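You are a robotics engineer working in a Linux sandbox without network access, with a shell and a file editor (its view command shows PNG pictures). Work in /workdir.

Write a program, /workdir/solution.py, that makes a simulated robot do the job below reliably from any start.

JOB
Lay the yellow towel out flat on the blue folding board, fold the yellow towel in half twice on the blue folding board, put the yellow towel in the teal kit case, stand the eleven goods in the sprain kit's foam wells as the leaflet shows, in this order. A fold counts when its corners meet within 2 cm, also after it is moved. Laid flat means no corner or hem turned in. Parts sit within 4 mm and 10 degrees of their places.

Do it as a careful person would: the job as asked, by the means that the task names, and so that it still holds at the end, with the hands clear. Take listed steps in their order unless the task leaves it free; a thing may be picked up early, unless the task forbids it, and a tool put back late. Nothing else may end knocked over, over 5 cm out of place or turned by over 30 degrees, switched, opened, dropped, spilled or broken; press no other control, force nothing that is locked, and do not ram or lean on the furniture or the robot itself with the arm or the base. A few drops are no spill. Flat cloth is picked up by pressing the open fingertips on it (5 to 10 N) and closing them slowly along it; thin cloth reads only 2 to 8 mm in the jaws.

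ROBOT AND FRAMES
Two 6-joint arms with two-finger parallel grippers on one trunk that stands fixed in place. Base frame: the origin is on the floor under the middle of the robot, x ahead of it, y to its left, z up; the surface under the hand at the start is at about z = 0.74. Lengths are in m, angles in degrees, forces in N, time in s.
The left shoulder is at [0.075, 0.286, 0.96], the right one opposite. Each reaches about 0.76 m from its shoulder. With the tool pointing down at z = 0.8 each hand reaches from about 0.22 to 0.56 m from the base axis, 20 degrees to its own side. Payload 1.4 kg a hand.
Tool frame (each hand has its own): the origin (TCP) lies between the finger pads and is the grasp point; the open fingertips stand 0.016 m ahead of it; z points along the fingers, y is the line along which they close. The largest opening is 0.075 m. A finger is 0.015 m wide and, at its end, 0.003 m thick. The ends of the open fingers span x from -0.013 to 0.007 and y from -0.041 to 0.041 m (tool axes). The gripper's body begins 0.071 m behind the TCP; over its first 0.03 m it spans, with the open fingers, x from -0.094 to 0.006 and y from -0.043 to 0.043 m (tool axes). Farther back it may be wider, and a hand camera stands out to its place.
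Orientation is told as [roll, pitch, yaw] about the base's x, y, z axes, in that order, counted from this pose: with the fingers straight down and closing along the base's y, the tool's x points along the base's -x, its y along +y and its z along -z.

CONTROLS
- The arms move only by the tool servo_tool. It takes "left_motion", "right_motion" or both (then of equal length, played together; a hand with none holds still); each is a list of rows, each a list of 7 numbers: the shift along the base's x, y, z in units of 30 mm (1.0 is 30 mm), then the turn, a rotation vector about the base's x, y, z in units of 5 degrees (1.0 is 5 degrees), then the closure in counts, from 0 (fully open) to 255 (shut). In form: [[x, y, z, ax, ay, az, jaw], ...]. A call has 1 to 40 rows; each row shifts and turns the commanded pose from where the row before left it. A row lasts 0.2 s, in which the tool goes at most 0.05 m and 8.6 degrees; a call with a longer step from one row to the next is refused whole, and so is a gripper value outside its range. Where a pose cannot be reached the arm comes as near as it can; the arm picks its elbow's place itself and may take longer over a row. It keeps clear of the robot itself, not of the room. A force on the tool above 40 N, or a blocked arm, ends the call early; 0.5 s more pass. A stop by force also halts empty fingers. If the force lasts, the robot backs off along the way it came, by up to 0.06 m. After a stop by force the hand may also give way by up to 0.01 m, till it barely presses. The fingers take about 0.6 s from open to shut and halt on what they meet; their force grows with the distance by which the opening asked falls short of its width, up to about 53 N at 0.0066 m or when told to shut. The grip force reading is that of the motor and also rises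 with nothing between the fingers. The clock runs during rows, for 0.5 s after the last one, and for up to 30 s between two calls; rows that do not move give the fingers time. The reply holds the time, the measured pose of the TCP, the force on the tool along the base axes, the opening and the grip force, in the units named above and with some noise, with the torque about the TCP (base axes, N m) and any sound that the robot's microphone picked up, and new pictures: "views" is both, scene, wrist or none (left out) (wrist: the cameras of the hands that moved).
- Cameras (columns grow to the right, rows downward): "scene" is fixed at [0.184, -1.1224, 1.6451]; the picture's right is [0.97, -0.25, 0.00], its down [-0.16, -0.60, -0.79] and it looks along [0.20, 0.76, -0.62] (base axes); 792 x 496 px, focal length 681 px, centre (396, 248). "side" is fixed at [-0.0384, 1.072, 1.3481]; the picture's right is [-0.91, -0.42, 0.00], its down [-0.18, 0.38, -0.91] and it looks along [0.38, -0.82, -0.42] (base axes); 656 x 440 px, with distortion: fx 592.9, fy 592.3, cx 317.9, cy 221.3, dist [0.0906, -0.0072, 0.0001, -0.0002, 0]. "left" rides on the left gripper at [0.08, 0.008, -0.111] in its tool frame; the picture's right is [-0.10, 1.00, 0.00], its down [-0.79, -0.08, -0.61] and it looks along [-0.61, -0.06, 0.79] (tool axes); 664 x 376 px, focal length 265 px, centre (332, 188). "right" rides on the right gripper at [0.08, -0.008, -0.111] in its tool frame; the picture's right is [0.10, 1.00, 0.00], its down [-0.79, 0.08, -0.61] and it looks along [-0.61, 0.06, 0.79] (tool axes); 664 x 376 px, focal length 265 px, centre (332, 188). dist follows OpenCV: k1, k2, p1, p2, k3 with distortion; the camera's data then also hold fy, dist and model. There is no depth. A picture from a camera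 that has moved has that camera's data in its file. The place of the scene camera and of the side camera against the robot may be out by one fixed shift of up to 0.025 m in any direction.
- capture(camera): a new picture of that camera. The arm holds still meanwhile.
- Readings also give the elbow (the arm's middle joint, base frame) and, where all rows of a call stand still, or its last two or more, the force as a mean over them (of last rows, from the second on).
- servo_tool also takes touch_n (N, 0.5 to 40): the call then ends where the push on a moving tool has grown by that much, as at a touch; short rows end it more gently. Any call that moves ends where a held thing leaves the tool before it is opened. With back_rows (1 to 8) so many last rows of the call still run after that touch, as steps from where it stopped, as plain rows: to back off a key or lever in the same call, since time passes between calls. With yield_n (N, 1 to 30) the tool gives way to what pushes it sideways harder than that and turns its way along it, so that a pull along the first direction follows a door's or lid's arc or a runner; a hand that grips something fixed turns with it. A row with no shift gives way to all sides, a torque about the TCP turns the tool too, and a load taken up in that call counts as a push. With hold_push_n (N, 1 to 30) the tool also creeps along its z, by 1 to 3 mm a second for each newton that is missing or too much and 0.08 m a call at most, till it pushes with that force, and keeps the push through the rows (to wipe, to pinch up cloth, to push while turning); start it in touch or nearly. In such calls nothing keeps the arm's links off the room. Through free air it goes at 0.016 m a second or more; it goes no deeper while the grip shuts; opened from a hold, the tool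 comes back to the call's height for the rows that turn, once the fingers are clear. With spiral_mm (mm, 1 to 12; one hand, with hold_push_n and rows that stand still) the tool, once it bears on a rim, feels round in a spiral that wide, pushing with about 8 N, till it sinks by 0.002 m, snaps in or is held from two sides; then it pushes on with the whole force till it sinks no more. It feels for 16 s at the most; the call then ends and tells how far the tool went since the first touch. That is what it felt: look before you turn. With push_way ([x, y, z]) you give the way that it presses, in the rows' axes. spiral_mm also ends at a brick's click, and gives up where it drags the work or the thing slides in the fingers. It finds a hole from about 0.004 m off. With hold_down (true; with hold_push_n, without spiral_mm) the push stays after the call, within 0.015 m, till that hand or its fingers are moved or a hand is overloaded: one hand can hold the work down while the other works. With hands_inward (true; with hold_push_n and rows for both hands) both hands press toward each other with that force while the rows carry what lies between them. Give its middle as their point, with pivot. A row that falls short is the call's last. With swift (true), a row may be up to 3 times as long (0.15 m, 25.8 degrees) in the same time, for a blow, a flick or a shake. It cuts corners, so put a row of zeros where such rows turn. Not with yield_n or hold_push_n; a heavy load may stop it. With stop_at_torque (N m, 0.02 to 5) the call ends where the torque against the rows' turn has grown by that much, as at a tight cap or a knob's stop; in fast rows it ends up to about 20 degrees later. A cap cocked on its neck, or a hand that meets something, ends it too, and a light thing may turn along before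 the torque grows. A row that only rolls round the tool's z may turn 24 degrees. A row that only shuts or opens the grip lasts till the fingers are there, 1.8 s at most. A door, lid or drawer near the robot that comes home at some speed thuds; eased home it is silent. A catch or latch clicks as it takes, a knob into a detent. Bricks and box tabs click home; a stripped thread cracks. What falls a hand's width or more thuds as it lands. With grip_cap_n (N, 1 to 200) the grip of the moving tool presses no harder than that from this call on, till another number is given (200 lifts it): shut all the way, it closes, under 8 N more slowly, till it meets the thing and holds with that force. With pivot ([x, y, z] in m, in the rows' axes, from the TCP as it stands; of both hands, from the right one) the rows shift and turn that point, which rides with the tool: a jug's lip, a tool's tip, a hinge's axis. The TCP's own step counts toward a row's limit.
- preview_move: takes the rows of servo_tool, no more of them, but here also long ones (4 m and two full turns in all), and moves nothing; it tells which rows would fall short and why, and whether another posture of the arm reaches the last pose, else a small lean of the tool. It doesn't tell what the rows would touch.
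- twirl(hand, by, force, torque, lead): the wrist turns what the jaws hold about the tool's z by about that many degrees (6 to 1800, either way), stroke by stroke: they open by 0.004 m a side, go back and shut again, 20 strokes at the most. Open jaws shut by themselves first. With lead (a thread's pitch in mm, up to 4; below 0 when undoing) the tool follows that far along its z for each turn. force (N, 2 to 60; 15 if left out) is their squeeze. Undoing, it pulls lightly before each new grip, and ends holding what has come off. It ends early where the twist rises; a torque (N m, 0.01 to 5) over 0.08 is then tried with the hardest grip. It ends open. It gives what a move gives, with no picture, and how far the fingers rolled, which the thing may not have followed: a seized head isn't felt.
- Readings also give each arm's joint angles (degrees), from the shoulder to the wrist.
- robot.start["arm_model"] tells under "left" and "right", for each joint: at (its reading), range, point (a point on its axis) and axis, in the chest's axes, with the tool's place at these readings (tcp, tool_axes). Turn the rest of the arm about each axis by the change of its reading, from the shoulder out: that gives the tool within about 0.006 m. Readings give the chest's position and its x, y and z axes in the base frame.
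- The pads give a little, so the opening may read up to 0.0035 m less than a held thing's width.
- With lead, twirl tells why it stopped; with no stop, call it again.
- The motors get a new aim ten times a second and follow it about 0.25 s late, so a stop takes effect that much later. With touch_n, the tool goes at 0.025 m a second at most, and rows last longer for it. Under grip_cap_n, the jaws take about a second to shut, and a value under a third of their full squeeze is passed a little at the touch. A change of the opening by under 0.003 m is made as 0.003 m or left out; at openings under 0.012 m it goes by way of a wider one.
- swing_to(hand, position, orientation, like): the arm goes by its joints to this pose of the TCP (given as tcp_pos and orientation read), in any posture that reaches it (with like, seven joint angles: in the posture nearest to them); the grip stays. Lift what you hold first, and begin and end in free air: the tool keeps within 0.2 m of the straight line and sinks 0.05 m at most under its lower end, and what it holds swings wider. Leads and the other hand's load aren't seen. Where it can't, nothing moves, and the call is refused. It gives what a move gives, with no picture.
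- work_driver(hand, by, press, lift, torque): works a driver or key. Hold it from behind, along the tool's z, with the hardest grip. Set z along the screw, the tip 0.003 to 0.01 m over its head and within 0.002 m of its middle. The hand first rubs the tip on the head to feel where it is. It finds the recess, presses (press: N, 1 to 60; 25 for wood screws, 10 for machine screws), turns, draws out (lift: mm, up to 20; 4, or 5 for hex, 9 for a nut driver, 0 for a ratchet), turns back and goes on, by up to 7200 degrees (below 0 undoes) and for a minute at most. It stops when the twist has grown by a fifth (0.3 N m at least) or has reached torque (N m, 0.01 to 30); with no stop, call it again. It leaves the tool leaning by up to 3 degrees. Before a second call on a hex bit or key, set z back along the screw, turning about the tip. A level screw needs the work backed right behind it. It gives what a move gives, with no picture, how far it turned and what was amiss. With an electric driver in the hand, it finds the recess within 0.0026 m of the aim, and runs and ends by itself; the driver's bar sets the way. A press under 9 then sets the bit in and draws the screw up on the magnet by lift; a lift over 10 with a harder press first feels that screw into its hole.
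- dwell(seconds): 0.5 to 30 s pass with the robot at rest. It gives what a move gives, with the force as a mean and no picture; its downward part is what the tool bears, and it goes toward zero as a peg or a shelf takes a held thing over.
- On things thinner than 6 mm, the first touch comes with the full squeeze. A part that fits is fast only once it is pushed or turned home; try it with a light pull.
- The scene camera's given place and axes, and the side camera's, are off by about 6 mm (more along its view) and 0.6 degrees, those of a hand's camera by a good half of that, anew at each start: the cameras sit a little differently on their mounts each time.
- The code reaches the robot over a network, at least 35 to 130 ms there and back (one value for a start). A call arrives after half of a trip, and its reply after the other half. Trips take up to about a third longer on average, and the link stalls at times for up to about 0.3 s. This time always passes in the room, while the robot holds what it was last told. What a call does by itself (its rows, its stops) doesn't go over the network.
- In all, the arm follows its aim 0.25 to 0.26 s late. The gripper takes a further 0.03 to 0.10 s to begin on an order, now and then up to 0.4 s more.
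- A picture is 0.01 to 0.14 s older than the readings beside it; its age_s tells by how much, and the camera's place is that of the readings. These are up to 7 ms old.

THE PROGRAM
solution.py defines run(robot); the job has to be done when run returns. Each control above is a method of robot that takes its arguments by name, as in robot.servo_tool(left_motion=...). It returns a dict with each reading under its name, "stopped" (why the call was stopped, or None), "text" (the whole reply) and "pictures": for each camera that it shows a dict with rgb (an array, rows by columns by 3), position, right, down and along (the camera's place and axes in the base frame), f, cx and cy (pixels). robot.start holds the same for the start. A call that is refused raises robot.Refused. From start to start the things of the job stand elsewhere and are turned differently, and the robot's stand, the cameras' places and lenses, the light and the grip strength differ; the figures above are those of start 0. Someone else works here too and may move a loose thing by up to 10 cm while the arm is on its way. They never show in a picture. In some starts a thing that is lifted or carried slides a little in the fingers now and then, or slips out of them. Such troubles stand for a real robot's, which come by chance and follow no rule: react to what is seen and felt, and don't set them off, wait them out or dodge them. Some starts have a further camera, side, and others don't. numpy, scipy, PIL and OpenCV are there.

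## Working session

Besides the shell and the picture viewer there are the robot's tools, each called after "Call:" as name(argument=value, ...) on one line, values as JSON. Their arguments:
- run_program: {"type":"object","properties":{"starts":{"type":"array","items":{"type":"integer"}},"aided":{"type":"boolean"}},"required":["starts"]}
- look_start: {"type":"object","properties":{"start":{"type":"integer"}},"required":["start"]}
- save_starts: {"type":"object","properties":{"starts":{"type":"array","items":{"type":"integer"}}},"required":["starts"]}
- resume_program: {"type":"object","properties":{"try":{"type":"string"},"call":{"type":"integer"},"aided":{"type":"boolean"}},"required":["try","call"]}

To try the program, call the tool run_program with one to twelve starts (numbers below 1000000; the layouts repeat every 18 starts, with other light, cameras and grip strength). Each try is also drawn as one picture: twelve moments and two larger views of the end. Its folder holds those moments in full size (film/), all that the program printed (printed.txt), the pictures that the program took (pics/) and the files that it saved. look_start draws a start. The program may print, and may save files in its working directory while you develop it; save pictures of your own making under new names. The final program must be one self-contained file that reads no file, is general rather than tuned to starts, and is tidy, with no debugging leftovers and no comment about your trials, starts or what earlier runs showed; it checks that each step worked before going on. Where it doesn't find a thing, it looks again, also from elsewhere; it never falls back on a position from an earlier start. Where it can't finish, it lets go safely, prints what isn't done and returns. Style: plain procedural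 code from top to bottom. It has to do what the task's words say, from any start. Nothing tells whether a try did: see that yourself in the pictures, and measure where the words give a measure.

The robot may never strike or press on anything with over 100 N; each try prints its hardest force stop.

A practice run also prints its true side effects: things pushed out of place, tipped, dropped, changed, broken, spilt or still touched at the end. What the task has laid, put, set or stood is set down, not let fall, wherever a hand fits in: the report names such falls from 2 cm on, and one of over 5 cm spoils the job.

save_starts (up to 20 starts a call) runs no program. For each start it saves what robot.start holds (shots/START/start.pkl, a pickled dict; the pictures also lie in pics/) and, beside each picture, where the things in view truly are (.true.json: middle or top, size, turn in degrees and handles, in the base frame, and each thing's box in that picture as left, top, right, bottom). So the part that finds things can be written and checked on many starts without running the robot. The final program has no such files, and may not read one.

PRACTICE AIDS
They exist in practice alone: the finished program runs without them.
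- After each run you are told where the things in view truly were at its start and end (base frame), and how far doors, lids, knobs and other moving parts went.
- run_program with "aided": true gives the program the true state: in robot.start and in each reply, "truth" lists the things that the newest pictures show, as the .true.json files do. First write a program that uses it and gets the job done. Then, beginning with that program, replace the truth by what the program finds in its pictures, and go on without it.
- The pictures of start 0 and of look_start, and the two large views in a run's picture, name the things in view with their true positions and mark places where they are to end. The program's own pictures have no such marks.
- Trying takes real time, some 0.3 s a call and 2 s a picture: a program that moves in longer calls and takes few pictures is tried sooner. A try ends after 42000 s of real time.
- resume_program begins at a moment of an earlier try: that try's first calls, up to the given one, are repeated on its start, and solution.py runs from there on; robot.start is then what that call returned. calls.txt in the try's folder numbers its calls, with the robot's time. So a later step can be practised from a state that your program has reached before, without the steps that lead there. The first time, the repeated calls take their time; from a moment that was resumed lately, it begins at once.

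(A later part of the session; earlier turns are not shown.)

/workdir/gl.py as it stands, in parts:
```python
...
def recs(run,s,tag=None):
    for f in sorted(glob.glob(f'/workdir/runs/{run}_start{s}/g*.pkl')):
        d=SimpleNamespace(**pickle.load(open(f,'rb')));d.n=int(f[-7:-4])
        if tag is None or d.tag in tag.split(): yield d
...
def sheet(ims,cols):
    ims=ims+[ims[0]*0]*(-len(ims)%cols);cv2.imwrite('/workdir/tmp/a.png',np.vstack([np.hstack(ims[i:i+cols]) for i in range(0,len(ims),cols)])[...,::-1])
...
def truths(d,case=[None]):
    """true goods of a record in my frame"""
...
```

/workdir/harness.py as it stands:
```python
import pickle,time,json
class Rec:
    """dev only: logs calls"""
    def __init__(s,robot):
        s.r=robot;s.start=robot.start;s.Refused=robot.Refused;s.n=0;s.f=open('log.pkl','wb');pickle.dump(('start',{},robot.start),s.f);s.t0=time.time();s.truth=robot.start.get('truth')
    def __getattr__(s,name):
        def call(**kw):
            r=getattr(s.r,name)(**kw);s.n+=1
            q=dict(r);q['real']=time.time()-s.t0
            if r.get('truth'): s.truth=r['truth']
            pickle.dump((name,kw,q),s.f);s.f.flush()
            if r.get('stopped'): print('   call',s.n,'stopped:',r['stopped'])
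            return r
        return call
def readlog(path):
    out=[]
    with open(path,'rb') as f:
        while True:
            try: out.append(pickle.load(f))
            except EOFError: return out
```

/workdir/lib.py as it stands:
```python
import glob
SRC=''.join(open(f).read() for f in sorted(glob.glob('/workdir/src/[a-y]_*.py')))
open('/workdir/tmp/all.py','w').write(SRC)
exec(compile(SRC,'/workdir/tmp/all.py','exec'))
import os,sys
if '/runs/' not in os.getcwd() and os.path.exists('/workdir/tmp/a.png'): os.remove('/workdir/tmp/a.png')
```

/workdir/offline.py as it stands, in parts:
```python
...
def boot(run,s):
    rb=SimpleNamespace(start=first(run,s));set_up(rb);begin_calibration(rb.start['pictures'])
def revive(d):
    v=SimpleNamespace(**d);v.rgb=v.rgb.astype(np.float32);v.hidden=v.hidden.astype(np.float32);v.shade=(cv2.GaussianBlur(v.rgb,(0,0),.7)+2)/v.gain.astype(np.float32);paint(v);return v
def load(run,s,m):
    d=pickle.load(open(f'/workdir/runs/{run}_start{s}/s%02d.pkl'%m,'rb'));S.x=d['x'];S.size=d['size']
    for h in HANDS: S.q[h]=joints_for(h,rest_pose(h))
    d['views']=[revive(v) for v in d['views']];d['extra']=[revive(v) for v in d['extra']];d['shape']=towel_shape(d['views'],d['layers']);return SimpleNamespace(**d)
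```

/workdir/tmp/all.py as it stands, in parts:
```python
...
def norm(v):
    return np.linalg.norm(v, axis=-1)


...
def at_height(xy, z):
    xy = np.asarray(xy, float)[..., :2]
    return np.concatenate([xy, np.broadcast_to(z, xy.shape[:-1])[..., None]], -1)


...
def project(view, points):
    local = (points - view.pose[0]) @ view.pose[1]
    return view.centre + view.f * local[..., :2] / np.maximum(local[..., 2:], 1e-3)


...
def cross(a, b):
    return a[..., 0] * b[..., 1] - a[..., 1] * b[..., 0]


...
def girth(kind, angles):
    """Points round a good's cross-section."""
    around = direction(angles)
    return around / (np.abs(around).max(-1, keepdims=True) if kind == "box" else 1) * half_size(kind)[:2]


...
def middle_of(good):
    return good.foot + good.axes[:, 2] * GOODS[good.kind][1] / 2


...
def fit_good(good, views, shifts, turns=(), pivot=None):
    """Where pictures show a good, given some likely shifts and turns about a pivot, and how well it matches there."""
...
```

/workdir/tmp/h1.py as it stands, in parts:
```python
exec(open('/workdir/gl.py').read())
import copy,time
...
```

```bash
cd /workdir && for s in 21 23 26 27 28 30 33; do echo "== $s"; uniq runs/023_start$s/dev.txt | sed 's/NEW[0-9]* [a-z]* \[[-0-9,]*\] \[-\?[0-3],-\?[0-3],-\?[0-3]\]0\/0 m0\.[0-9]* //g' | grep -vE '^[0-9]+[a-z]+ t-?[0-9]+ c[0-9.]+ g[0-9]+ #[0-9]+ see [^ ]+ w[0-9]+ \|[01]+ [^ ]+ \|[01]+ [^ ]+ in =>  ok  [^ ]+ t[0-9]+ r[0-9]+ $' | cut -c1-420; done
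```

```text
== 21
s1+10 s2+0 s3+1 
0ban t-29 c0.9 g4 #9 see [-1,-3,0]0/0 w41 |11 [-1,0,0]11/12 |11 [-1,-2,1]1/2 OUT[4,-2,14] |11 [-1,-1,1]11/12 |11 [-1,-1,0]3/3 in =>  ok  [0,0,0]0/0 t59 r4 
1ban* t27 c1.3 g10 #31 {#32 [("the arm would meet the robot's body", '0.004')]} {#34 [("the arm would meet the robot's body", '0.005')]} {#35 [("the arm would meet the robot's body", '0.006')]} MISSED(the fingers did not close on the good) 
1ban* t29 c1.5 g12 #39 {#40 [("the arm would meet the robot's body", '0.004')]} {#42 [("the arm would meet the robot's body", '0.004')]} {#43 [("the arm would meet the robot's body", '0.004')]} {#44 [("the arm would meet the robot's body", '0.006')]} MISSED(the fingers did not close on the good) 
1ban* t29 c1.4 g14 #48 {#49 [("the arm would meet the robot's body", '0.004')]} {#51 [("the arm would meet the robot's body", '0.004')]} {#52 [("the arm would meet the robot's body", '0.006')]} MISSED(the fingers did not close on the good) 
1ban* t29 c1.5 g16 #56 {#57 [("the arm would meet the robot's body", '0.003')]} see [-1,1,0]0/0 w41 |00 [-2,-1,0]1/1 
4rol t-19 c0.6 g31 #114 see [-1,-2,0]0/0 w40 |10 [0,-1,1]12/13 |10 [0,0,0]1/2 OUT[4,3,14] |10 [0,0,1]11/13 |10 [-1,-3,2]1/3 in =>  ok  [1,-1,0]0/0 t266 r17 
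6box t-22 c0.7 g41 #157 NEW41 roll [652,-504] ? m0.51 see [-2,-1,0]0/0 w21 |11 [0,0,0]12/13 |11 [0,0,0]1/1 OUT[3,-3,14] |11 [1,0,-1]12/12 |11 [-1,0,0]0/1 in =>  ok  [-1,1,0]0/0 t347 r23 
9via t-14 c0.3 g55 #210 GONE55 roll [652,-551] ? see [-3,-4,0]0/0 w15 |10 [0,1,0]15/16 |10 [-2,0,2]1/2 in =>  ok  [0,1,0]0/0 t452 r31 
10via t-17 c0.6 g59 #225 see [2,0,0]0/0 w15 |10 [1,1,-1]16/16 |00 [-2,0,-1]1/0 in =>  ok  [1,1,0]0/0 t479 r33 DONE
== 23
s1+9 s2+0 GONE2 roll [318,-331] [0,0,0]0/0 s3+2 s4+0 s5+1 see [0,0,0]0/0 w33 knock 9.25413785827955 NEW7 can [410,-347] [0,-1,-1]90/90 m0.75 
1ban t-2 c0.7 g19 #56 see [-1,-1,0]0/0 w41 |11 [0,1,0]11/11 |11 [0,2,1]0/2 OUT[0,4,13] |11 [0,1,0]11/13 |11 [0,3,2]3/3 in =>  ok  [-1,2,0]0/0 t180 r11 
6box t-22 c0.9 g41 #146 see [-1,-1,0]0/0 w21 |11 [1,0,0]10/12 |11 [0,0,-1]1/3 OUT[4,-4,14] |11 [1,0,0]11/12 |11 [-2,0,1]1/0 in =>  ok  [-1,1,0]0/0 t370 r25 
10via t-29 c0.9 g59 #217 see [-1,-1,0]0/0 w15 |10 [1,2,0]15/15 |00 [-2,0,0]0/0 in =>  ok  [0,1,0]0/0 t502 r34 DONE
== 26
s1+6 s2+2 s3+2 s4+0 s5+0 s6+0 s7+0 s8+0 s9+1 see [-1,-3,0]0/0 w38 knock 11.105320789073568 
4rol t-4 c0.3 g33 #105 see [-1,-2,0]0/0 w41 |11 [0,-1,0]12/12 |10 [-1,0,0]1/2 OUT[4,0,14] |10 [-1,-1,0]11/12 |10 [0,-1,1]1/2 in =>  ok  [0,-1,0]0/0 t294 r18 
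10via t-17 c0.6 g59 #206 see [-1,-2,0]0/0 w15 |10 [0,1,0]15/16 |00 [-2,0,0]1/1 in =>  ok  [-1,1,0]0/0 t478 r31 => rol ok +1 [0,2,0]0/0 t485 r31 DONE
== 27
s1+8 s2+3 
2jar t-17 c0.3 g11 #37 see [1,0,0]0/0 w38 |11 [-1,0,0]10/11 |11 [-1,1,0]0/1 in {#52 [("the arm can't take that pose from this posture", '0.0')]} =>  ok  [1,1,0]0/0 t101 r6 
6box t-45 c2.6 g27 #105 see [-1,-4,0]0/0 w21 |11 [1,0,0]13/13 |11 [0,1,-4]0/2 in {#118 [("the arm can't take that pose from this posture", '0.0')]} =>  ok  [0,1,0]0/0 t239 r16 
7via t-19 c0.3 g31 #120 see [1,-1,0]0/0 w15 |11 [0,0,-1]15/16 |11 [1,-2,2]0/1 in {#134 [("the arm can't take that pose from this posture", '0.0')]} =>  ok  [2,0,-1]0/6 t275 r19 
9via t-35 c1.3 g39 #155 see [0,-1,0]0/0 w15 |10 [1,1,0]16/16 |10 [0,1,0]0/1 in {#168 [("the arm can't take that pose from this posture", '0.0')]} =>  ok  [0,1,0]0/0 t346 r25 
10via* t-54 c1.3 g43 #170 MISSED(there is no room for the fingers) 
10via* t-57 c1.5 g44 #172 see [-2,-1,0]0/0 w15 |00 [-3,-4,-1]0/1 
10via t-17 c0.6 g47 #184 see [-1,-2,0]0/0 w15 |10 [-1,0,0]15/15 |10 [-1,0,0]0/0 in =>  ok  [-1,1,0]0/0 t416 r29 DONE
== 28
s1+8 NEW1 bandage [728,-316] [-9,-1,0]0/0 m0.76 s2+1 s3+1 s4+0 s5+0 s6+0 s7+0 s8+0 s9+0 s10+0 s11+0 s12+1 
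0ban t-47 c2.5 g13 #27 see [1,1,0]0/0 w41 |11 [1,2,-1]12/13 |11 [0,0,0]1/2 OUT[-1,2,13] |11 [0,1,0]11/11 |11 [0,0,0]2/2 OUT[10,-3,15] |11 [0,1,0]11/12 |11 [0,0,0]3/1 in =>  ok  [-1,0,0]0/0 t118 r7 
1ban* t-54 c1.2 g21 #55 see [-4,-2,0]0/0 w41 |00 [-2,-1,-4]2/1 
1ban t-40 c1.7 g24 #70 see [4,-14,0]0/0 w41 |11 [2,1,-2]15/14 |11 [1,2,-1]12/13 |11 [1,1,-1]0/2 in =>  ok  [1,0,0]0/0 t189 r11 
4rol t-37 c1.7 g37 #118 see [-1,-1,0]0/0 w40 |10NOFIT [-1,-1,1]12/13 |10 [-2,-2,1]3/1 in =>  ok  [1,-1,0]0/0 t274 r17 
5rol t-29 c1.2 g41 #133 see [0,-1,0]0/0 w40 |11 [0,1,2]13/13 |11 [0,0,0]1/5 OUT[3,-4,14] |11 [-1,-1,2]13/10 |11 [-2,-1,2]2/6 in =>  ok  [1,0,0]0/0 t327 r21 
6box t-27 c1.1 g47 #158 NEW47 roll [631,-514] ? m0.38 see [-1,0,0]0/0 w21 |11 [0,0,1]11/11 |11 [0,0,0]0/2 OUT[6,0,13] |11 [-1,0,2]12/14 |11 [0,-1,-9]2/2 OUT[9,-5,6] |11 [0,0,0]12/13 |11 [-2,0,1]3/2 in =>  ok  [-1,1,0]0/0 t385 r25 
9via t-22 c0.5 g63 #223 see [-1,0,0]0/0 w15 |10 [-1,0,0]15/15 |10 [0,0,1]1/1 OUT[1,0,14] |10 [-1,-1,1]15/15 |10 [-1,1,2]0/1 in =>  ok  [0,2,0]0/0 t493 r33 
10via t-25 c0.7 g69 #246 see [-2,0,0]0/0 w15 |10 [0,1,1]15/17 |00 [-2,1,1]0/2 in =>  ok  [0,1,0]0/0 t523 r35 DONE
== 30
s1+8 s2+0 s3+2 s4+1 see [1,0,0]0/0 w15 knock 10.41648314271869 NEW6 vial [479,-326] [0,0,0]90/90 m0.67 
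0ban t-29 c0.9 g10 #30 NEW10 roll [173,-165] ? m0.68 see [-1,-2,0]0/0 w41 |11 [1,1,-1]13/13 |11 [-1,-1,0]1/1 in {#43 [("the arm can't take that pose from this posture", '0.0')]} =>  ok  [2,0,0]0/0 t96 r5 
1ban t-25 c0.5 g14 #45 GONE14 roll [173,-165] ? see [-1,-1,0]0/0 w41 |11 [1,1,-1]11/12 |11 [0,0,0]1/2 in {#58 [("the arm can't take that pose from this posture", '0.0')]} =>  ok  [1,1,0]0/0 t124 r7 
4rol t-19 c0.6 g27 #92 GONE27 roll [414,-429] ? MISSED(a good is not where it was) 
9via t-29 c0.8 g49 #180 NEW49 roll [842,-205] ? m0.56 see [-2,-1,0]0/0 w15 |10 [1,0,-1]16/16 |10 [-1,1,0]0/1 in =>  ok  [1,1,0]0/0 t395 r26 
10via* t-57 c1.3 g53 #195 see [-2,-4,0]90/90 w15 |00 [-1,0,-1]1/4 
10via t-17 c0.5 g56 #209 see [0,-2,0]0/0 w15 |10 [0,1,0]15/16 |00 [-1,1,0]1/1 in =>  ok  [1,1,0]0/0 t457 r30 DONE
== 33
s1+10 s2+1 
4rol t-22 c0.6 g20 #74 see [-5,-2,0]0/0 w41 |10 [-1,-2,2]12/12 |10 [0,-1,1]2/3 OUT[7,-1,15] |10 [0,-2,2]10/13 |10 [-1,-2,2]4/7 in =>  ok  [1,1,0]0/0 t194 r12 
6box t-22 c0.6 g30 #116 see [-4,-4,0]0/0 w22 |11 [0,0,1]11/13 |11 [-1,-1,0]2/2 OUT[4,1,14] |11 [0,0,-1]12/11 |11 [-3,0,1]1/2 in =>  ok  [-1,2,0]0/0 t271 r18 
10via* t25 c0.8 g48 #184 see [-1,0,0]0/0 w15 |00 [-4,-2,-4]1/1 
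10via t-17 c0.8 g51 #197 see [-3,-2,0]0/0 w15 |10 [-2,0,1]15/18 |10 [-2,1,2]0/2 in =>  ok  [0,0,0]0/0 t422 r28 => rol ok +1 [-1,1,0]0/0 t429 r28 DONE
```

```bash
cd /workdir && cat gl.py tmp/ov.py offline.py; ls runs/023_start24 | head -20; ls runs/023_start24/pics | wc -l
```

```text
# offline access to the goods pictures of a run
exec(open('/workdir/offline.py').read())
def recs(run,s,tag=None):
    for f in sorted(glob.glob(f'/workdir/runs/{run}_start{s}/g*.pkl')):
        d=SimpleNamespace(**pickle.load(open(f,'rb')));d.n=int(f[-7:-4])
        if tag is None or d.tag in tag.split(): yield d
def crop(d,point,half,size=200,img=None):
    v=SimpleNamespace(**d.view) if isinstance(d.view,dict) else d.view;uv=project(v,point);r=max(half*v.f/norm(point-v.pose[0]),12)
    return cv2.resize(cv2.getRectSubPix((v.rgb if img is None else img).astype(np.float32),(int(2*r),int(2*r)),tuple((uv-.5).tolist())),(size,size),interpolation=cv2.INTER_CUBIC).clip(0,255).astype(np.uint8)
def sheet(ims,cols):
    ims=ims+[ims[0]*0]*(-len(ims)%cols);cv2.imwrite('/workdir/tmp/a.png',np.vstack([np.hstack(ims[i:i+cols]) for i in range(0,len(ims),cols)])[...,::-1])
STARTS22=[0,1,2,3,4,6,7,9,10,14,16,17]
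def truths(d,case=[None]):
    """true goods of a record in my frame"""
    c=[t for t in d.T if t['name']=='teal kit case' and 'centre' in t]
    if c: case[0]=np.array(c[0]['centre'][:2])
    out=[]
    for t in d.T:
        k=t['name'].split()[-1]
        if k in GOODS and case[0] is not None:
            p=at_height(from_frame(np.r_[d.x[CASE][:2],d.x[BOARD][2]],np.array(t['centre'][:2])-case[0]),t['centre'][2])
            out.append(SimpleNamespace(kind=k,foot=p-GOODS[k][1]/2*UP,axes=rot_z((t['yaw']+90)*DEG+d.x[BOARD][2]),tilt=t['tilt'],centre=p,t=t))
    return out
__name__='x';exec(open('/workdir/tmp/h1.py').read())
def overlay(v,g,Z=4,half=55):
    c=project(v,middle_of(g));o=(c-half).astype(int);M=np.float32([[Z,0,-o[0]*Z+(Z-1)/2],[0,Z,-o[1]*Z+(Z-1)/2]])
    im=cv2.warpAffine((v.shade*260).clip(0,255).astype(np.uint8),M,(2*half*Z,)*2,flags=cv2.INTER_CUBIC)
    for r,z,_ in PROFILES[g.kind]:
        P=g.foot+at_height(r*girth(g.kind,np.arange(48)*np.pi/24),z)@g.axes.T
        for p in (project(v,P)-o)*Z: cv2.circle(im,tuple(p.astype(int).tolist()),1,(255,255,0),-1)
    return im
import sys;sys.path.insert(0,'/workdir')
exec(open('/workdir/lib.py').read())
from harness import *
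import fake,glob
np.set_printoptions(precision=3,suppress=True,linewidth=220)
def first(run,s):
    with open(f'/workdir/runs/{run}_start{s}/log.pkl','rb') as f: return pickle.load(f)[2]
def boot(run,s):
    rb=SimpleNamespace(start=first(run,s));set_up(rb);begin_calibration(rb.start['pictures'])
def revive(d):
    v=SimpleNamespace(**d);v.rgb=v.rgb.astype(np.float32);v.hidden=v.hidden.astype(np.float32);v.shade=(cv2.GaussianBlur(v.rgb,(0,0),.7)+2)/v.gain.astype(np.float32);paint(v);return v
def load(run,s,m):
    d=pickle.load(open(f'/workdir/runs/{run}_start{s}/s%02d.pkl'%m,'rb'));S.x=d['x'];S.size=d['size']
    for h in HANDS: S.q[h]=joints_for(h,rest_pose(h))
    d['views']=[revive(v) for v in d['views']];d['extra']=[revive(v) for v in d['extra']];d['shape']=towel_shape(d['views'],d['layers']);return SimpleNamespace(**d)
calls.txt
dev.txt
film
film.png
g001.pkl
g002.pkl
g003.pkl
g004.pkl
g005.pkl
g006.pkl
g007.pkl
g008.pkl
g009.pkl
g010.pkl
g011.pkl
g012.pkl
g013.pkl
g014.pkl
g015.pkl
g016.pkl
220
```

```bash
cd /workdir && cat tmp/h1.py; cat > tmp/v1.py <<'E'
import sys
__name__='x';exec(open('/workdir/gl.py').read())
def ov(d,g,half=60,Z=2.5):
    v=d.view;c=project(v,middle_of(g));o=(c-half).astype(int);M=np.float32([[Z,0,-o[0]*Z+(Z-1)/2],[0,Z,-o[1]*Z+(Z-1)/2]])
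    im=cv2.warpAffine((v.shade*260).clip(0,255).astype(np.uint8),M,(int(2*half*Z),)*2,flags=cv2.INTER_CUBIC)
    for r,z,_ in PROFILES[g.kind]:
        P=g.foot+at_height(r*girth(g.kind,np.arange(32)*np.pi/16),z)@g.axes.T
        for p in (project(v,P)-o)*Z: cv2.circle(im,tuple(p.astype(int).tolist()),1,(255,255,0),-1)
    cv2.putText(im,'%d %s'%(d.n,d.tag),(3,12),0,.45,(0,255,0));return im
def get(run,s,n):
    d=SimpleNamespace(**pickle.load(open(f'/workdir/runs/{run}_start{s}/g%03d.pkl'%n,'rb')));d.n=n;d.view=revive(d.view);S.x=d.x;S.goods=d.goods;S.held=d.target;S.filled=d.filled;return d
E
cat > tmp/v2.py <<'E'
exec(open('/workdir/tmp/v1.py').read())
boot('023',24);ims=[]
for n in (33,34,35,39,40,41,69,70,71,94,103,105):
    d=get('023',24,n);g=d.target or [g for g in d.goods if g.kind=='box'][0];ims.append(ov(d,g))
    print(n,d.tag,[{k:v for k,v in t.items() if k in('centre','tilt','yaw','size')} for t in d.T if 'box' in t['name']])
sheet(ims,4)
E
python tmp/v2.py
```

```text
exec(open('/workdir/gl.py').read())
import copy,time
def draw(v,g,col=(255,255,0),im=None):
    im=v.rgb.astype(np.uint8).copy() if im is None else im
    cv2.drawContours(im,cv2.findContours(silhouette(v,g).astype(np.uint8),cv2.RETR_EXTERNAL,cv2.CHAIN_APPROX_NONE)[0],-1,col);return im
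if __name__=='__main__':
  out=[];t0=time.time()
  for s in STARTS22:
    for d in recs('022',s,'well'):
        S.x=d.x;S.goods=d.goods;g=d.target;T=[t for t in truths(d) if t.kind==g.kind and norm(t.centre-middle_of(g))<.02]
        if not T or not d.case_seen: continue
        t=min(T,key=lambda t:norm(t.centre-middle_of(g)));v=revive(d.view);a=d.tool[1];c0=middle_of(g);fw=unit(np.cross(a[:,1],UP));z=np.zeros(3)
        F=[np.r_[.005*UP,z],np.r_[.004*fw,z],np.r_[.002*a[:,1],z],np.r_[z,.05*a[:,1]]]
        vars(g).update(vars(fit_good(g,[v],[f[:3] for f in F[:3]],[F[3][3:]],d.tool[0]+a@PAD)))
        B=np.array([fw,a[:,1],UP]);ray=unit(t.centre-v.pose[0]);C=np.array([ray,a[:,1],np.cross(ray,a[:,1])])
        out.append((g.kind,s,d.n,B@(c0-t.centre)*1e3,B@(middle_of(g)-t.centre)*1e3,C@(middle_of(g)-t.centre)*1e3,np.arcsin(g.axes[:,2]@fw)/DEG,t.tilt,g.match,g.shown))
  print((time.time()-t0)/len(out))
  for k in GOODS:
    o=[x for x in out if x[0]==k];f=lambda i:np.array([x[i] for x in o]);mad=lambda a:(1.48*np.median(abs(a-np.median(a,0)),0)).round(1)
    print(k,len(o),'kin',np.median(f(3),0).round(1),mad(f(3)),'fit',np.median(f(4),0).round(1),mad(f(4)),'ray',np.median(f(5),0).round(1),mad(f(5)),'tilt',np.median(f(6)).round(1),mad(f(6)),'match',np.percentile(f(8),[0,50]).round(2),f(9).min().round(2))
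  for x in out:
    if norm(x[4])>4 or abs(abs(x[6])-x[7])>5: print(*x[:3],*[np.round(a,1) for a in x[3:8]],round(x[8],2))
33 look_in_hand [{'centre': [0.563, -0.049, 0.8], 'size': [0.022, 0.04, 0.055], 'yaw': 91.0, 'tilt': 14}]
34 look_in_hand [{'centre': [0.566, -0.047, 0.785], 'size': [0.022, 0.04, 0.055], 'yaw': 90.0, 'tilt': 3}]
35 stand_goods [{'centre': [0.549, -0.047, 0.776], 'size': [0.022, 0.04, 0.055], 'yaw': 91.0, 'tilt': 57}]
39 take [{'centre': [0.549, -0.047, 0.776], 'size': [0.022, 0.04, 0.055], 'yaw': 91.0, 'tilt': 57}]
40 look_in_hand [{'centre': [0.561, -0.047, 0.799], 'size': [0.022, 0.04, 0.055], 'yaw': 90.0, 'tilt': 73}]
41 look_in_hand [{'centre': [0.57, -0.048, 0.789], 'size': [0.022, 0.04, 0.055], 'yaw': 90.0, 'tilt': 65}]
69 look_in_hand [{'centre': [0.572, -0.046, 0.779], 'size': [0.022, 0.04, 0.055], 'yaw': 90.0, 'tilt': 88}]
70 stand_goods [{'centre': [0.568, -0.046, 0.773], 'size': [0.022, 0.04, 0.055], 'yaw': 93.0, 'tilt': 111}]
71 look_from_above [{'centre': [0.568, -0.046, 0.773], 'size': [0.022, 0.04, 0.055], 'yaw': 93.0, 'tilt': 111}]
94 take [{'centre': [0.568, -0.046, 0.773], 'size': [0.022, 0.04, 0.055], 'yaw': 93.0, 'tilt': 111}]
103 look_in_hand [{'centre': [0.564, -0.046, 0.774], 'size': [0.022, 0.04, 0.055], 'yaw': 90.0, 'tilt': 113}]
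105 look_from_above [{'centre': [0.566, -0.047, 0.772], 'size': [0.022, 0.04, 0.055], 'yaw': 90.0, 'tilt': 110}]
```

View /workdir/tmp/a.png

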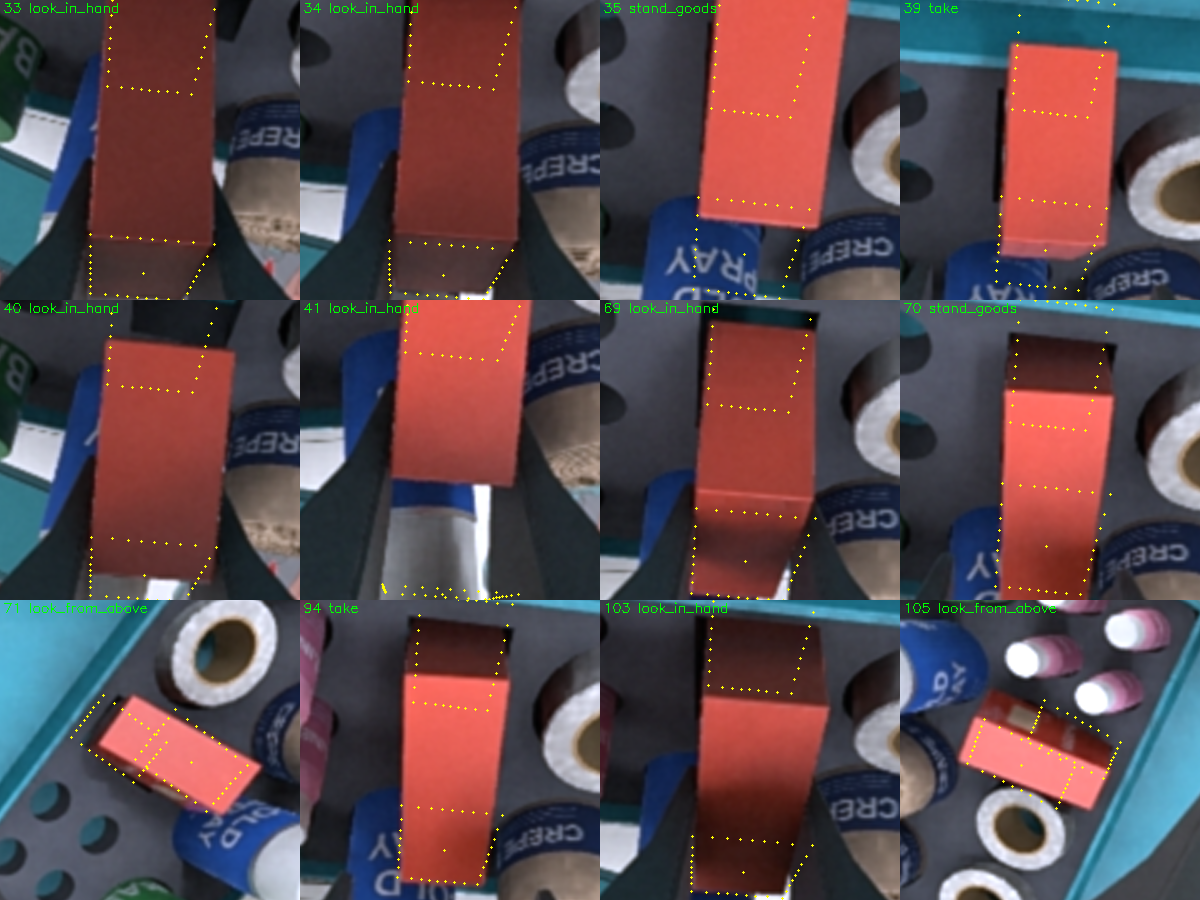

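```bash
cd /workdir && cat > tmp/v2.py <<'E'
exec(open('/workdir/tmp/v1.py').read())
boot('023',29);ims=[]
for n in (53,54,55,56,57,58,59,60,61,62,67,68):
    d=get('023',29,n);g=d.target or min([g for g in d.goods if g.kind=='vial' and g.well is None],key=lambda g:norm(g.foot-d.tool[0]));ims.append(ov(d,g,75,2))
    print(n,d.tag,round(d.width,4),[(t['centre'],t['tilt']) for t in d.T if 'vial' in t['name']])
sheet(ims,4)
E
python tmp/v2.py
```

```text
53 look_in_hand 0.0151 [([0.412, -0.124, 0.77], 0), ([0.382, -0.095, 0.792], 16), ([0.413, -0.092, 0.77], 0), ([0.482, -0.22, 0.766], 0)]
54 look_in_hand 0.0151 [([0.412, -0.124, 0.77], 0), ([0.389, -0.093, 0.773], 18), ([0.413, -0.092, 0.77], 0), ([0.482, -0.22, 0.766], 0)]
55 look_in_hand 0.0151 [([0.412, -0.124, 0.77], 0), ([0.39, -0.095, 0.788], 12), ([0.413, -0.092, 0.77], 0), ([0.482, -0.22, 0.766], 0)]
56 look_in_hand 0.0151 [([0.413, -0.124, 0.77], 0), ([0.406, -0.089, 0.784], 32), ([0.42, -0.091, 0.771], 20), ([0.482, -0.22, 0.766], 0)]
57 look_in_hand 0.0151 [([0.413, -0.124, 0.77], 0), ([0.393, -0.09, 0.786], 16), ([0.418, -0.091, 0.771], 15), ([0.482, -0.22, 0.766], 0)]
58 look_in_hand 0.0151 [([0.413, -0.124, 0.77], 0), ([0.393, -0.09, 0.774], 29), ([0.418, -0.091, 0.771], 14), ([0.482, -0.22, 0.766], 0)]
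59 look_in_hand 0.0151 [([0.413, -0.124, 0.77], 0), ([0.396, -0.09, 0.788], 15), ([0.418, -0.091, 0.771], 14), ([0.482, -0.22, 0.766], 0)]
60 look_in_hand 0.0151 [([0.413, -0.124, 0.77], 0), ([0.407, -0.089, 0.783], 38), ([0.421, -0.091, 0.771], 24), ([0.482, -0.22, 0.766], 0)]
61 look_in_hand 0.0151 [([0.413, -0.124, 0.77], 0), ([0.396, -0.333, 0.772], 37), ([0.418, -0.091, 0.771], 15), ([0.482, -0.22, 0.766], 0)]
62 set_down 0.0281 [([0.413, -0.124, 0.77], 0), ([0.393, -0.336, 0.748], 90), ([0.418, -0.091, 0.771], 15), ([0.482, -0.22, 0.766], 0)]
67 take 0.0281 [([0.413, -0.124, 0.77], 0), ([0.393, -0.336, 0.748], 90), ([0.418, -0.091, 0.771], 15), ([0.384, -0.092, 0.77], 0)]Traceback (most recent call last):
  File "/workdir/tmp/v2.py", line 4, in <module>
    d=get('023',29,n);g=d.target or min([g for g in d.goods if g.kind=='vial' and g.well is None],key=lambda g:norm(g.foot-d.tool[0]));ims.append(ov(d,g,75,2))
                                    ~~~^^^^^^^^^^^^^^^^^^^^^^^^^^^^^^^^^^^^^^^^^^^^^^^^^^^^^^^^^^^^^^^^^^^^^^^^^^^^^^^^^^^^^^^^^^^^^^^
ValueError: min() iterable argument is empty
```

View /workdir/tmp/a.png

```text
The path /workdir/tmp/a.png does not exist. Please provide a valid path.
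```

```bash
cd /workdir && sed -i 's/(53,54,55,56,57,58,59,60,61,62,67,68)/(53,54,55,56,57,58,60,61)/' tmp/v2.py && python tmp/v2.py >/dev/null
```

```text
(no output)
```

View /workdir/tmp/a.png

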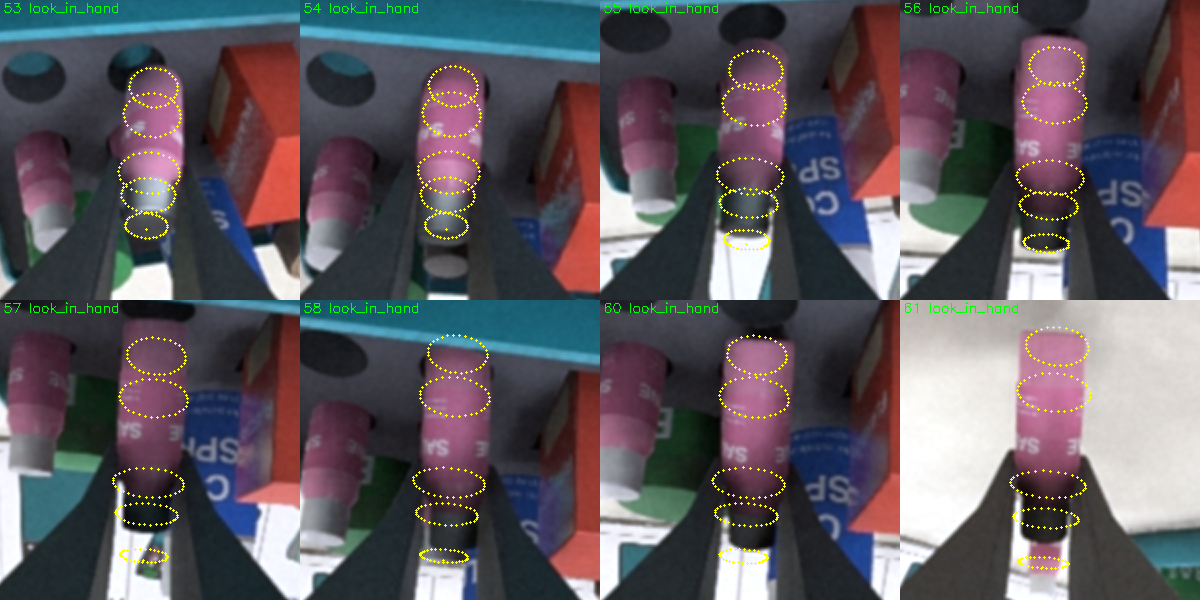

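```bash
cd /workdir && cat > tmp/v3.py <<'E'
exec(open('/workdir/tmp/v1.py').read())
import copy
def fit(view,good,tool,P):
    tcp,axes=tool;across,up=axes[:,1],good.axes[:,2]
    return fit_good(good,[view],[P[0]*up,P[1]*np.cross(across,up),.002*across],[P[2]*across],tcp+axes@PAD)
V={'old':((.005,.004,.05),(.005,.004,.05),True),'rot':((.003,.003,.05),(.002,.0015,.2),False),'rotc':((.003,.003,.1),(.0015,.001,.15),True)}
out=[]
for s in map(int,sys.argv[1:]):
    boot('023',s);prev=-9
    for r in recs('023',s):
        T=truths(r)
        if r.tag!='look_in_hand': continue
        d=get('023',s,r.n);g=d.target;first=r.n!=prev+1;prev=r.n
        if first: H={k:g.hold for k in V}
        T=[t for t in T if t.kind==g.kind]
        if not T or (s==24 and g.kind=='box' and r.n>34): continue
        t=min(T,key=lambda t:norm(t.centre-middle_of(g)));row=[]
        if norm(t.centre-middle_of(g))>.03: continue
        for k,(P1,P2,chain) in V.items():
            g.axes=d.tool[1]@H[k][1].T;g.foot=d.tool[0]-g.axes@H[k][0]
            seen=fit(d.view,g,d.tool,np.array(P1 if first else P2)*(.6 if g.kind=='roll' else 1))
            if (first or chain) and seen.match>.42: H[k]=(seen.axes.T@(d.tool[0]-seen.foot),seen.axes.T@d.tool[1])
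            row.append([*(middle_of(seen)-t.centre)*1e3,np.arccos(seen.axes[2,2])/DEG-t.tilt,seen.match])
        out.append((g.kind,s,r.n,first,np.array(row)))
pickle.dump(out,open('tmp/v3_%s.pkl'%sys.argv[1],'wb'))
E
(python tmp/v3.py 29 24 28 18 31 > tmp/o1.txt 2>&1 & python tmp/v3.py 33 19 21 23 27 > tmp/o2.txt 2>&1; wait); cat tmp/o1.txt tmp/o2.txt | tail; cat > tmp/v4.py <<'E'
import pickle,numpy as np
np.set_printoptions(precision=1,suppress=True,linewidth=200)
o=pickle.load(open('tmp/v3_29.pkl','rb'))+pickle.load(open('tmp/v3_33.pkl','rb'))
for k in 'bandage jar can roll box vial'.split():
  for f in (True,False):
    A=np.array([x[4] for x in o if x[0]==k and x[3]==f]);print(k,f,len(A),*[np.sqrt((A[:,i,:4]**2).mean(0)) for i in range(A.shape[1])])
for x in o:
    if (np.linalg.norm(x[4][:,:3],axis=1)>5).any() or (abs(x[4][:,3])>8).any(): print(*x[:4],*x[4])
E
python tmp/v4.py
```

```text
    boot('023',s);prev=-9
    ~~~~^^^^^^^^^
  File "<string>", line 9, in boot
TypeError: 'bool' object is not callable
Traceback (most recent call last):
  File "/workdir/tmp/v3.py", line 9, in <module>
    boot('023',s);prev=-9
    ~~~~^^^^^^^^^
  File "<string>", line 9, in boot
TypeError: 'bool' object is not callableTraceback (most recent call last):
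  File "/workdir/tmp/v4.py", line 3, in <module>
    o=pickle.load(open('tmp/v3_29.pkl','rb'))+pickle.load(open('tmp/v3_33.pkl','rb'))
                  ~~~~^^^^^^^^^^^^^^^^^^^^^^
FileNotFoundError: [Errno 2] No such file or directory: 'tmp/v3_29.pkl'
```

```bash
cd /workdir && sed -i 's/first=r.n/fst=r.n/; s/if first:/if fst:/; s/P1 if first/P1 if fst/; s/(first or chain)/(fst or chain)/; s/r.n,first,/r.n,fst,/' tmp/v3.py && (python tmp/v3.py 29 24 28 18 31 > tmp/o1.txt 2>&1 & python tmp/v3.py 33 19 21 23 27 > tmp/o2.txt 2>&1; wait); cat tmp/o1.txt tmp/o2.txt | tail; python tmp/v4.py
```

```text
bandage True 22 [0.9 0.9 1.2 0.6] [0.9 0.9 1.1 0.6] [0.9 0.9 1.1 0.6]
bandage False 32 [0.7 1.2 0.9 0.7] [0.9 1.3 1.  0.8] [0.8 1.2 0.9 0.8]
jar True 11 [1.5 0.9 1.4 0.6] [1.4 0.9 1.3 0.5] [1.3 0.9 1.1 0.7]
jar False 10 [1.9 1.  1.7 0.6] [1.4 0.9 1.8 2.5] [1.4 0.8 1.8 3.3]
can True 10 [1.  0.8 0.6 0.8] [0.9 0.8 0.5 0.8] [0.9 0.8 0.6 0.8]
can False 10 [1.5 0.7 1.1 1. ] [1.2 0.7 1.  1. ] [1.2 0.8 0.9 0.8]
roll True 20 [0.7 0.8 1.2 0.5] [0.8 0.9 1.2 0.5] [0.7 0.8 1.2 0.5]
roll False 44 [1.1 1.3 1.5 2.1] [0.9 1.  1.2 2.1] [0.8 0.8 1.1 2.1]
box True 9 [0.5 0.3 0.6 0.8] [0.5 0.3 0.5 0.8] [0.6 0.3 0.5 1.2]
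box False 19 [1.3 0.4 3.2 0.9] [0.9 0.4 0.9 2.2] [0.9 0.4 0.9 2.4]
vial True 44 [1.2 1.3 1.1 0.9] [1.2 1.4 1.  0.8] [1.3 1.4 1.  0.9]
vial False 53 [4.9 2.1 3.  9.2] [0.9 0.9 0.9 4. ] [1.1 0.9 0.9 3.6]
vial 29 54 False [ -5.1   1.4   7.2 -11.1   0.8] [-1.8  1.7  1.2  0.3  0.8] [-1.7  1.7  1.1  0.6  0.8]
vial 29 55 False [-10.3  -0.7   4.7   1.6   0.7] [-2.3  0.5  0.5 -0.9  0.7] [-2.6  0.4  0.6 -0.9  0.7]
vial 29 56 False [-11.3  -0.2   9.4 -31.4   0.7] [-1.6 -0.2  0.9 -7.5  0.7] [-1.5 -0.2  0.8 -8.2  0.8]
vial 29 57 False [-14.9  -0.6   4.6  -1.5   0.7] [ -0.2  -0.2   0.7 -13.6   0.7] [-2.5 -0.6  0.2 -9.1  0.8]
vial 29 58 False [-12.3  -0.1   8.7 -26.5   0.7] [-2.2 -0.2  0.4 -3.2  0.8] [-2.2 -0.3  0.4 -3.1  0.8]
vial 29 59 False [-15.5  -0.7   5.    0.4   0.7] [ 0.5 -0.   1.2 -9.2  0.7] [-3.2 -0.7 -0.1 -5.5  0.8]
vial 29 60 False [-16.5   0.1   8.7 -36.5   0.8] [ -1.1   0.2   0.4 -15.2   0.8] [ -1.2  -0.1   0.7 -12.1   0.8]
vial 29 61 False [ -8.4 -13.1   7.  -36.    0.7] [ -0.5  -3.3   0.  -10.1   0.8] [ -1.   -3.9   0.6 -11.3   0.8]
vial 29 83 True [-1.7 -3.8 -0.2 -0.7  0.7] [-3.  -4.9  0.6  0.4  0.7] [-3.5 -5.3  0.9  1.   0.7]
box 24 34 False [-0.6  0.1 -9.8 -1.   0.9] [-0.5  0.1  0.5 -1.6  0.7] [-1.   0.1  0.9  0.1  0.7]
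box 28 51 False [-0.1 -0.7 -8.5  1.   0.9] [ 0.4 -0.5 -0.7 -0.9  0.8] [ 0.5 -0.5 -0.8 -1.1  0.8]
vial 33 49 True [-3.7 -2.5 -4.1  0.9  0.7] [-3.7 -2.5 -3.9  0.8  0.7] [-3.7 -2.5 -3.9  0.9  0.7]
vial 27 45 True [-3.2 -4.  -0.9 -0.3  0.7] [-3.3 -4.1 -0.9 -0.3  0.7] [-3.3 -4.  -0.9 -0.2  0.7]
```

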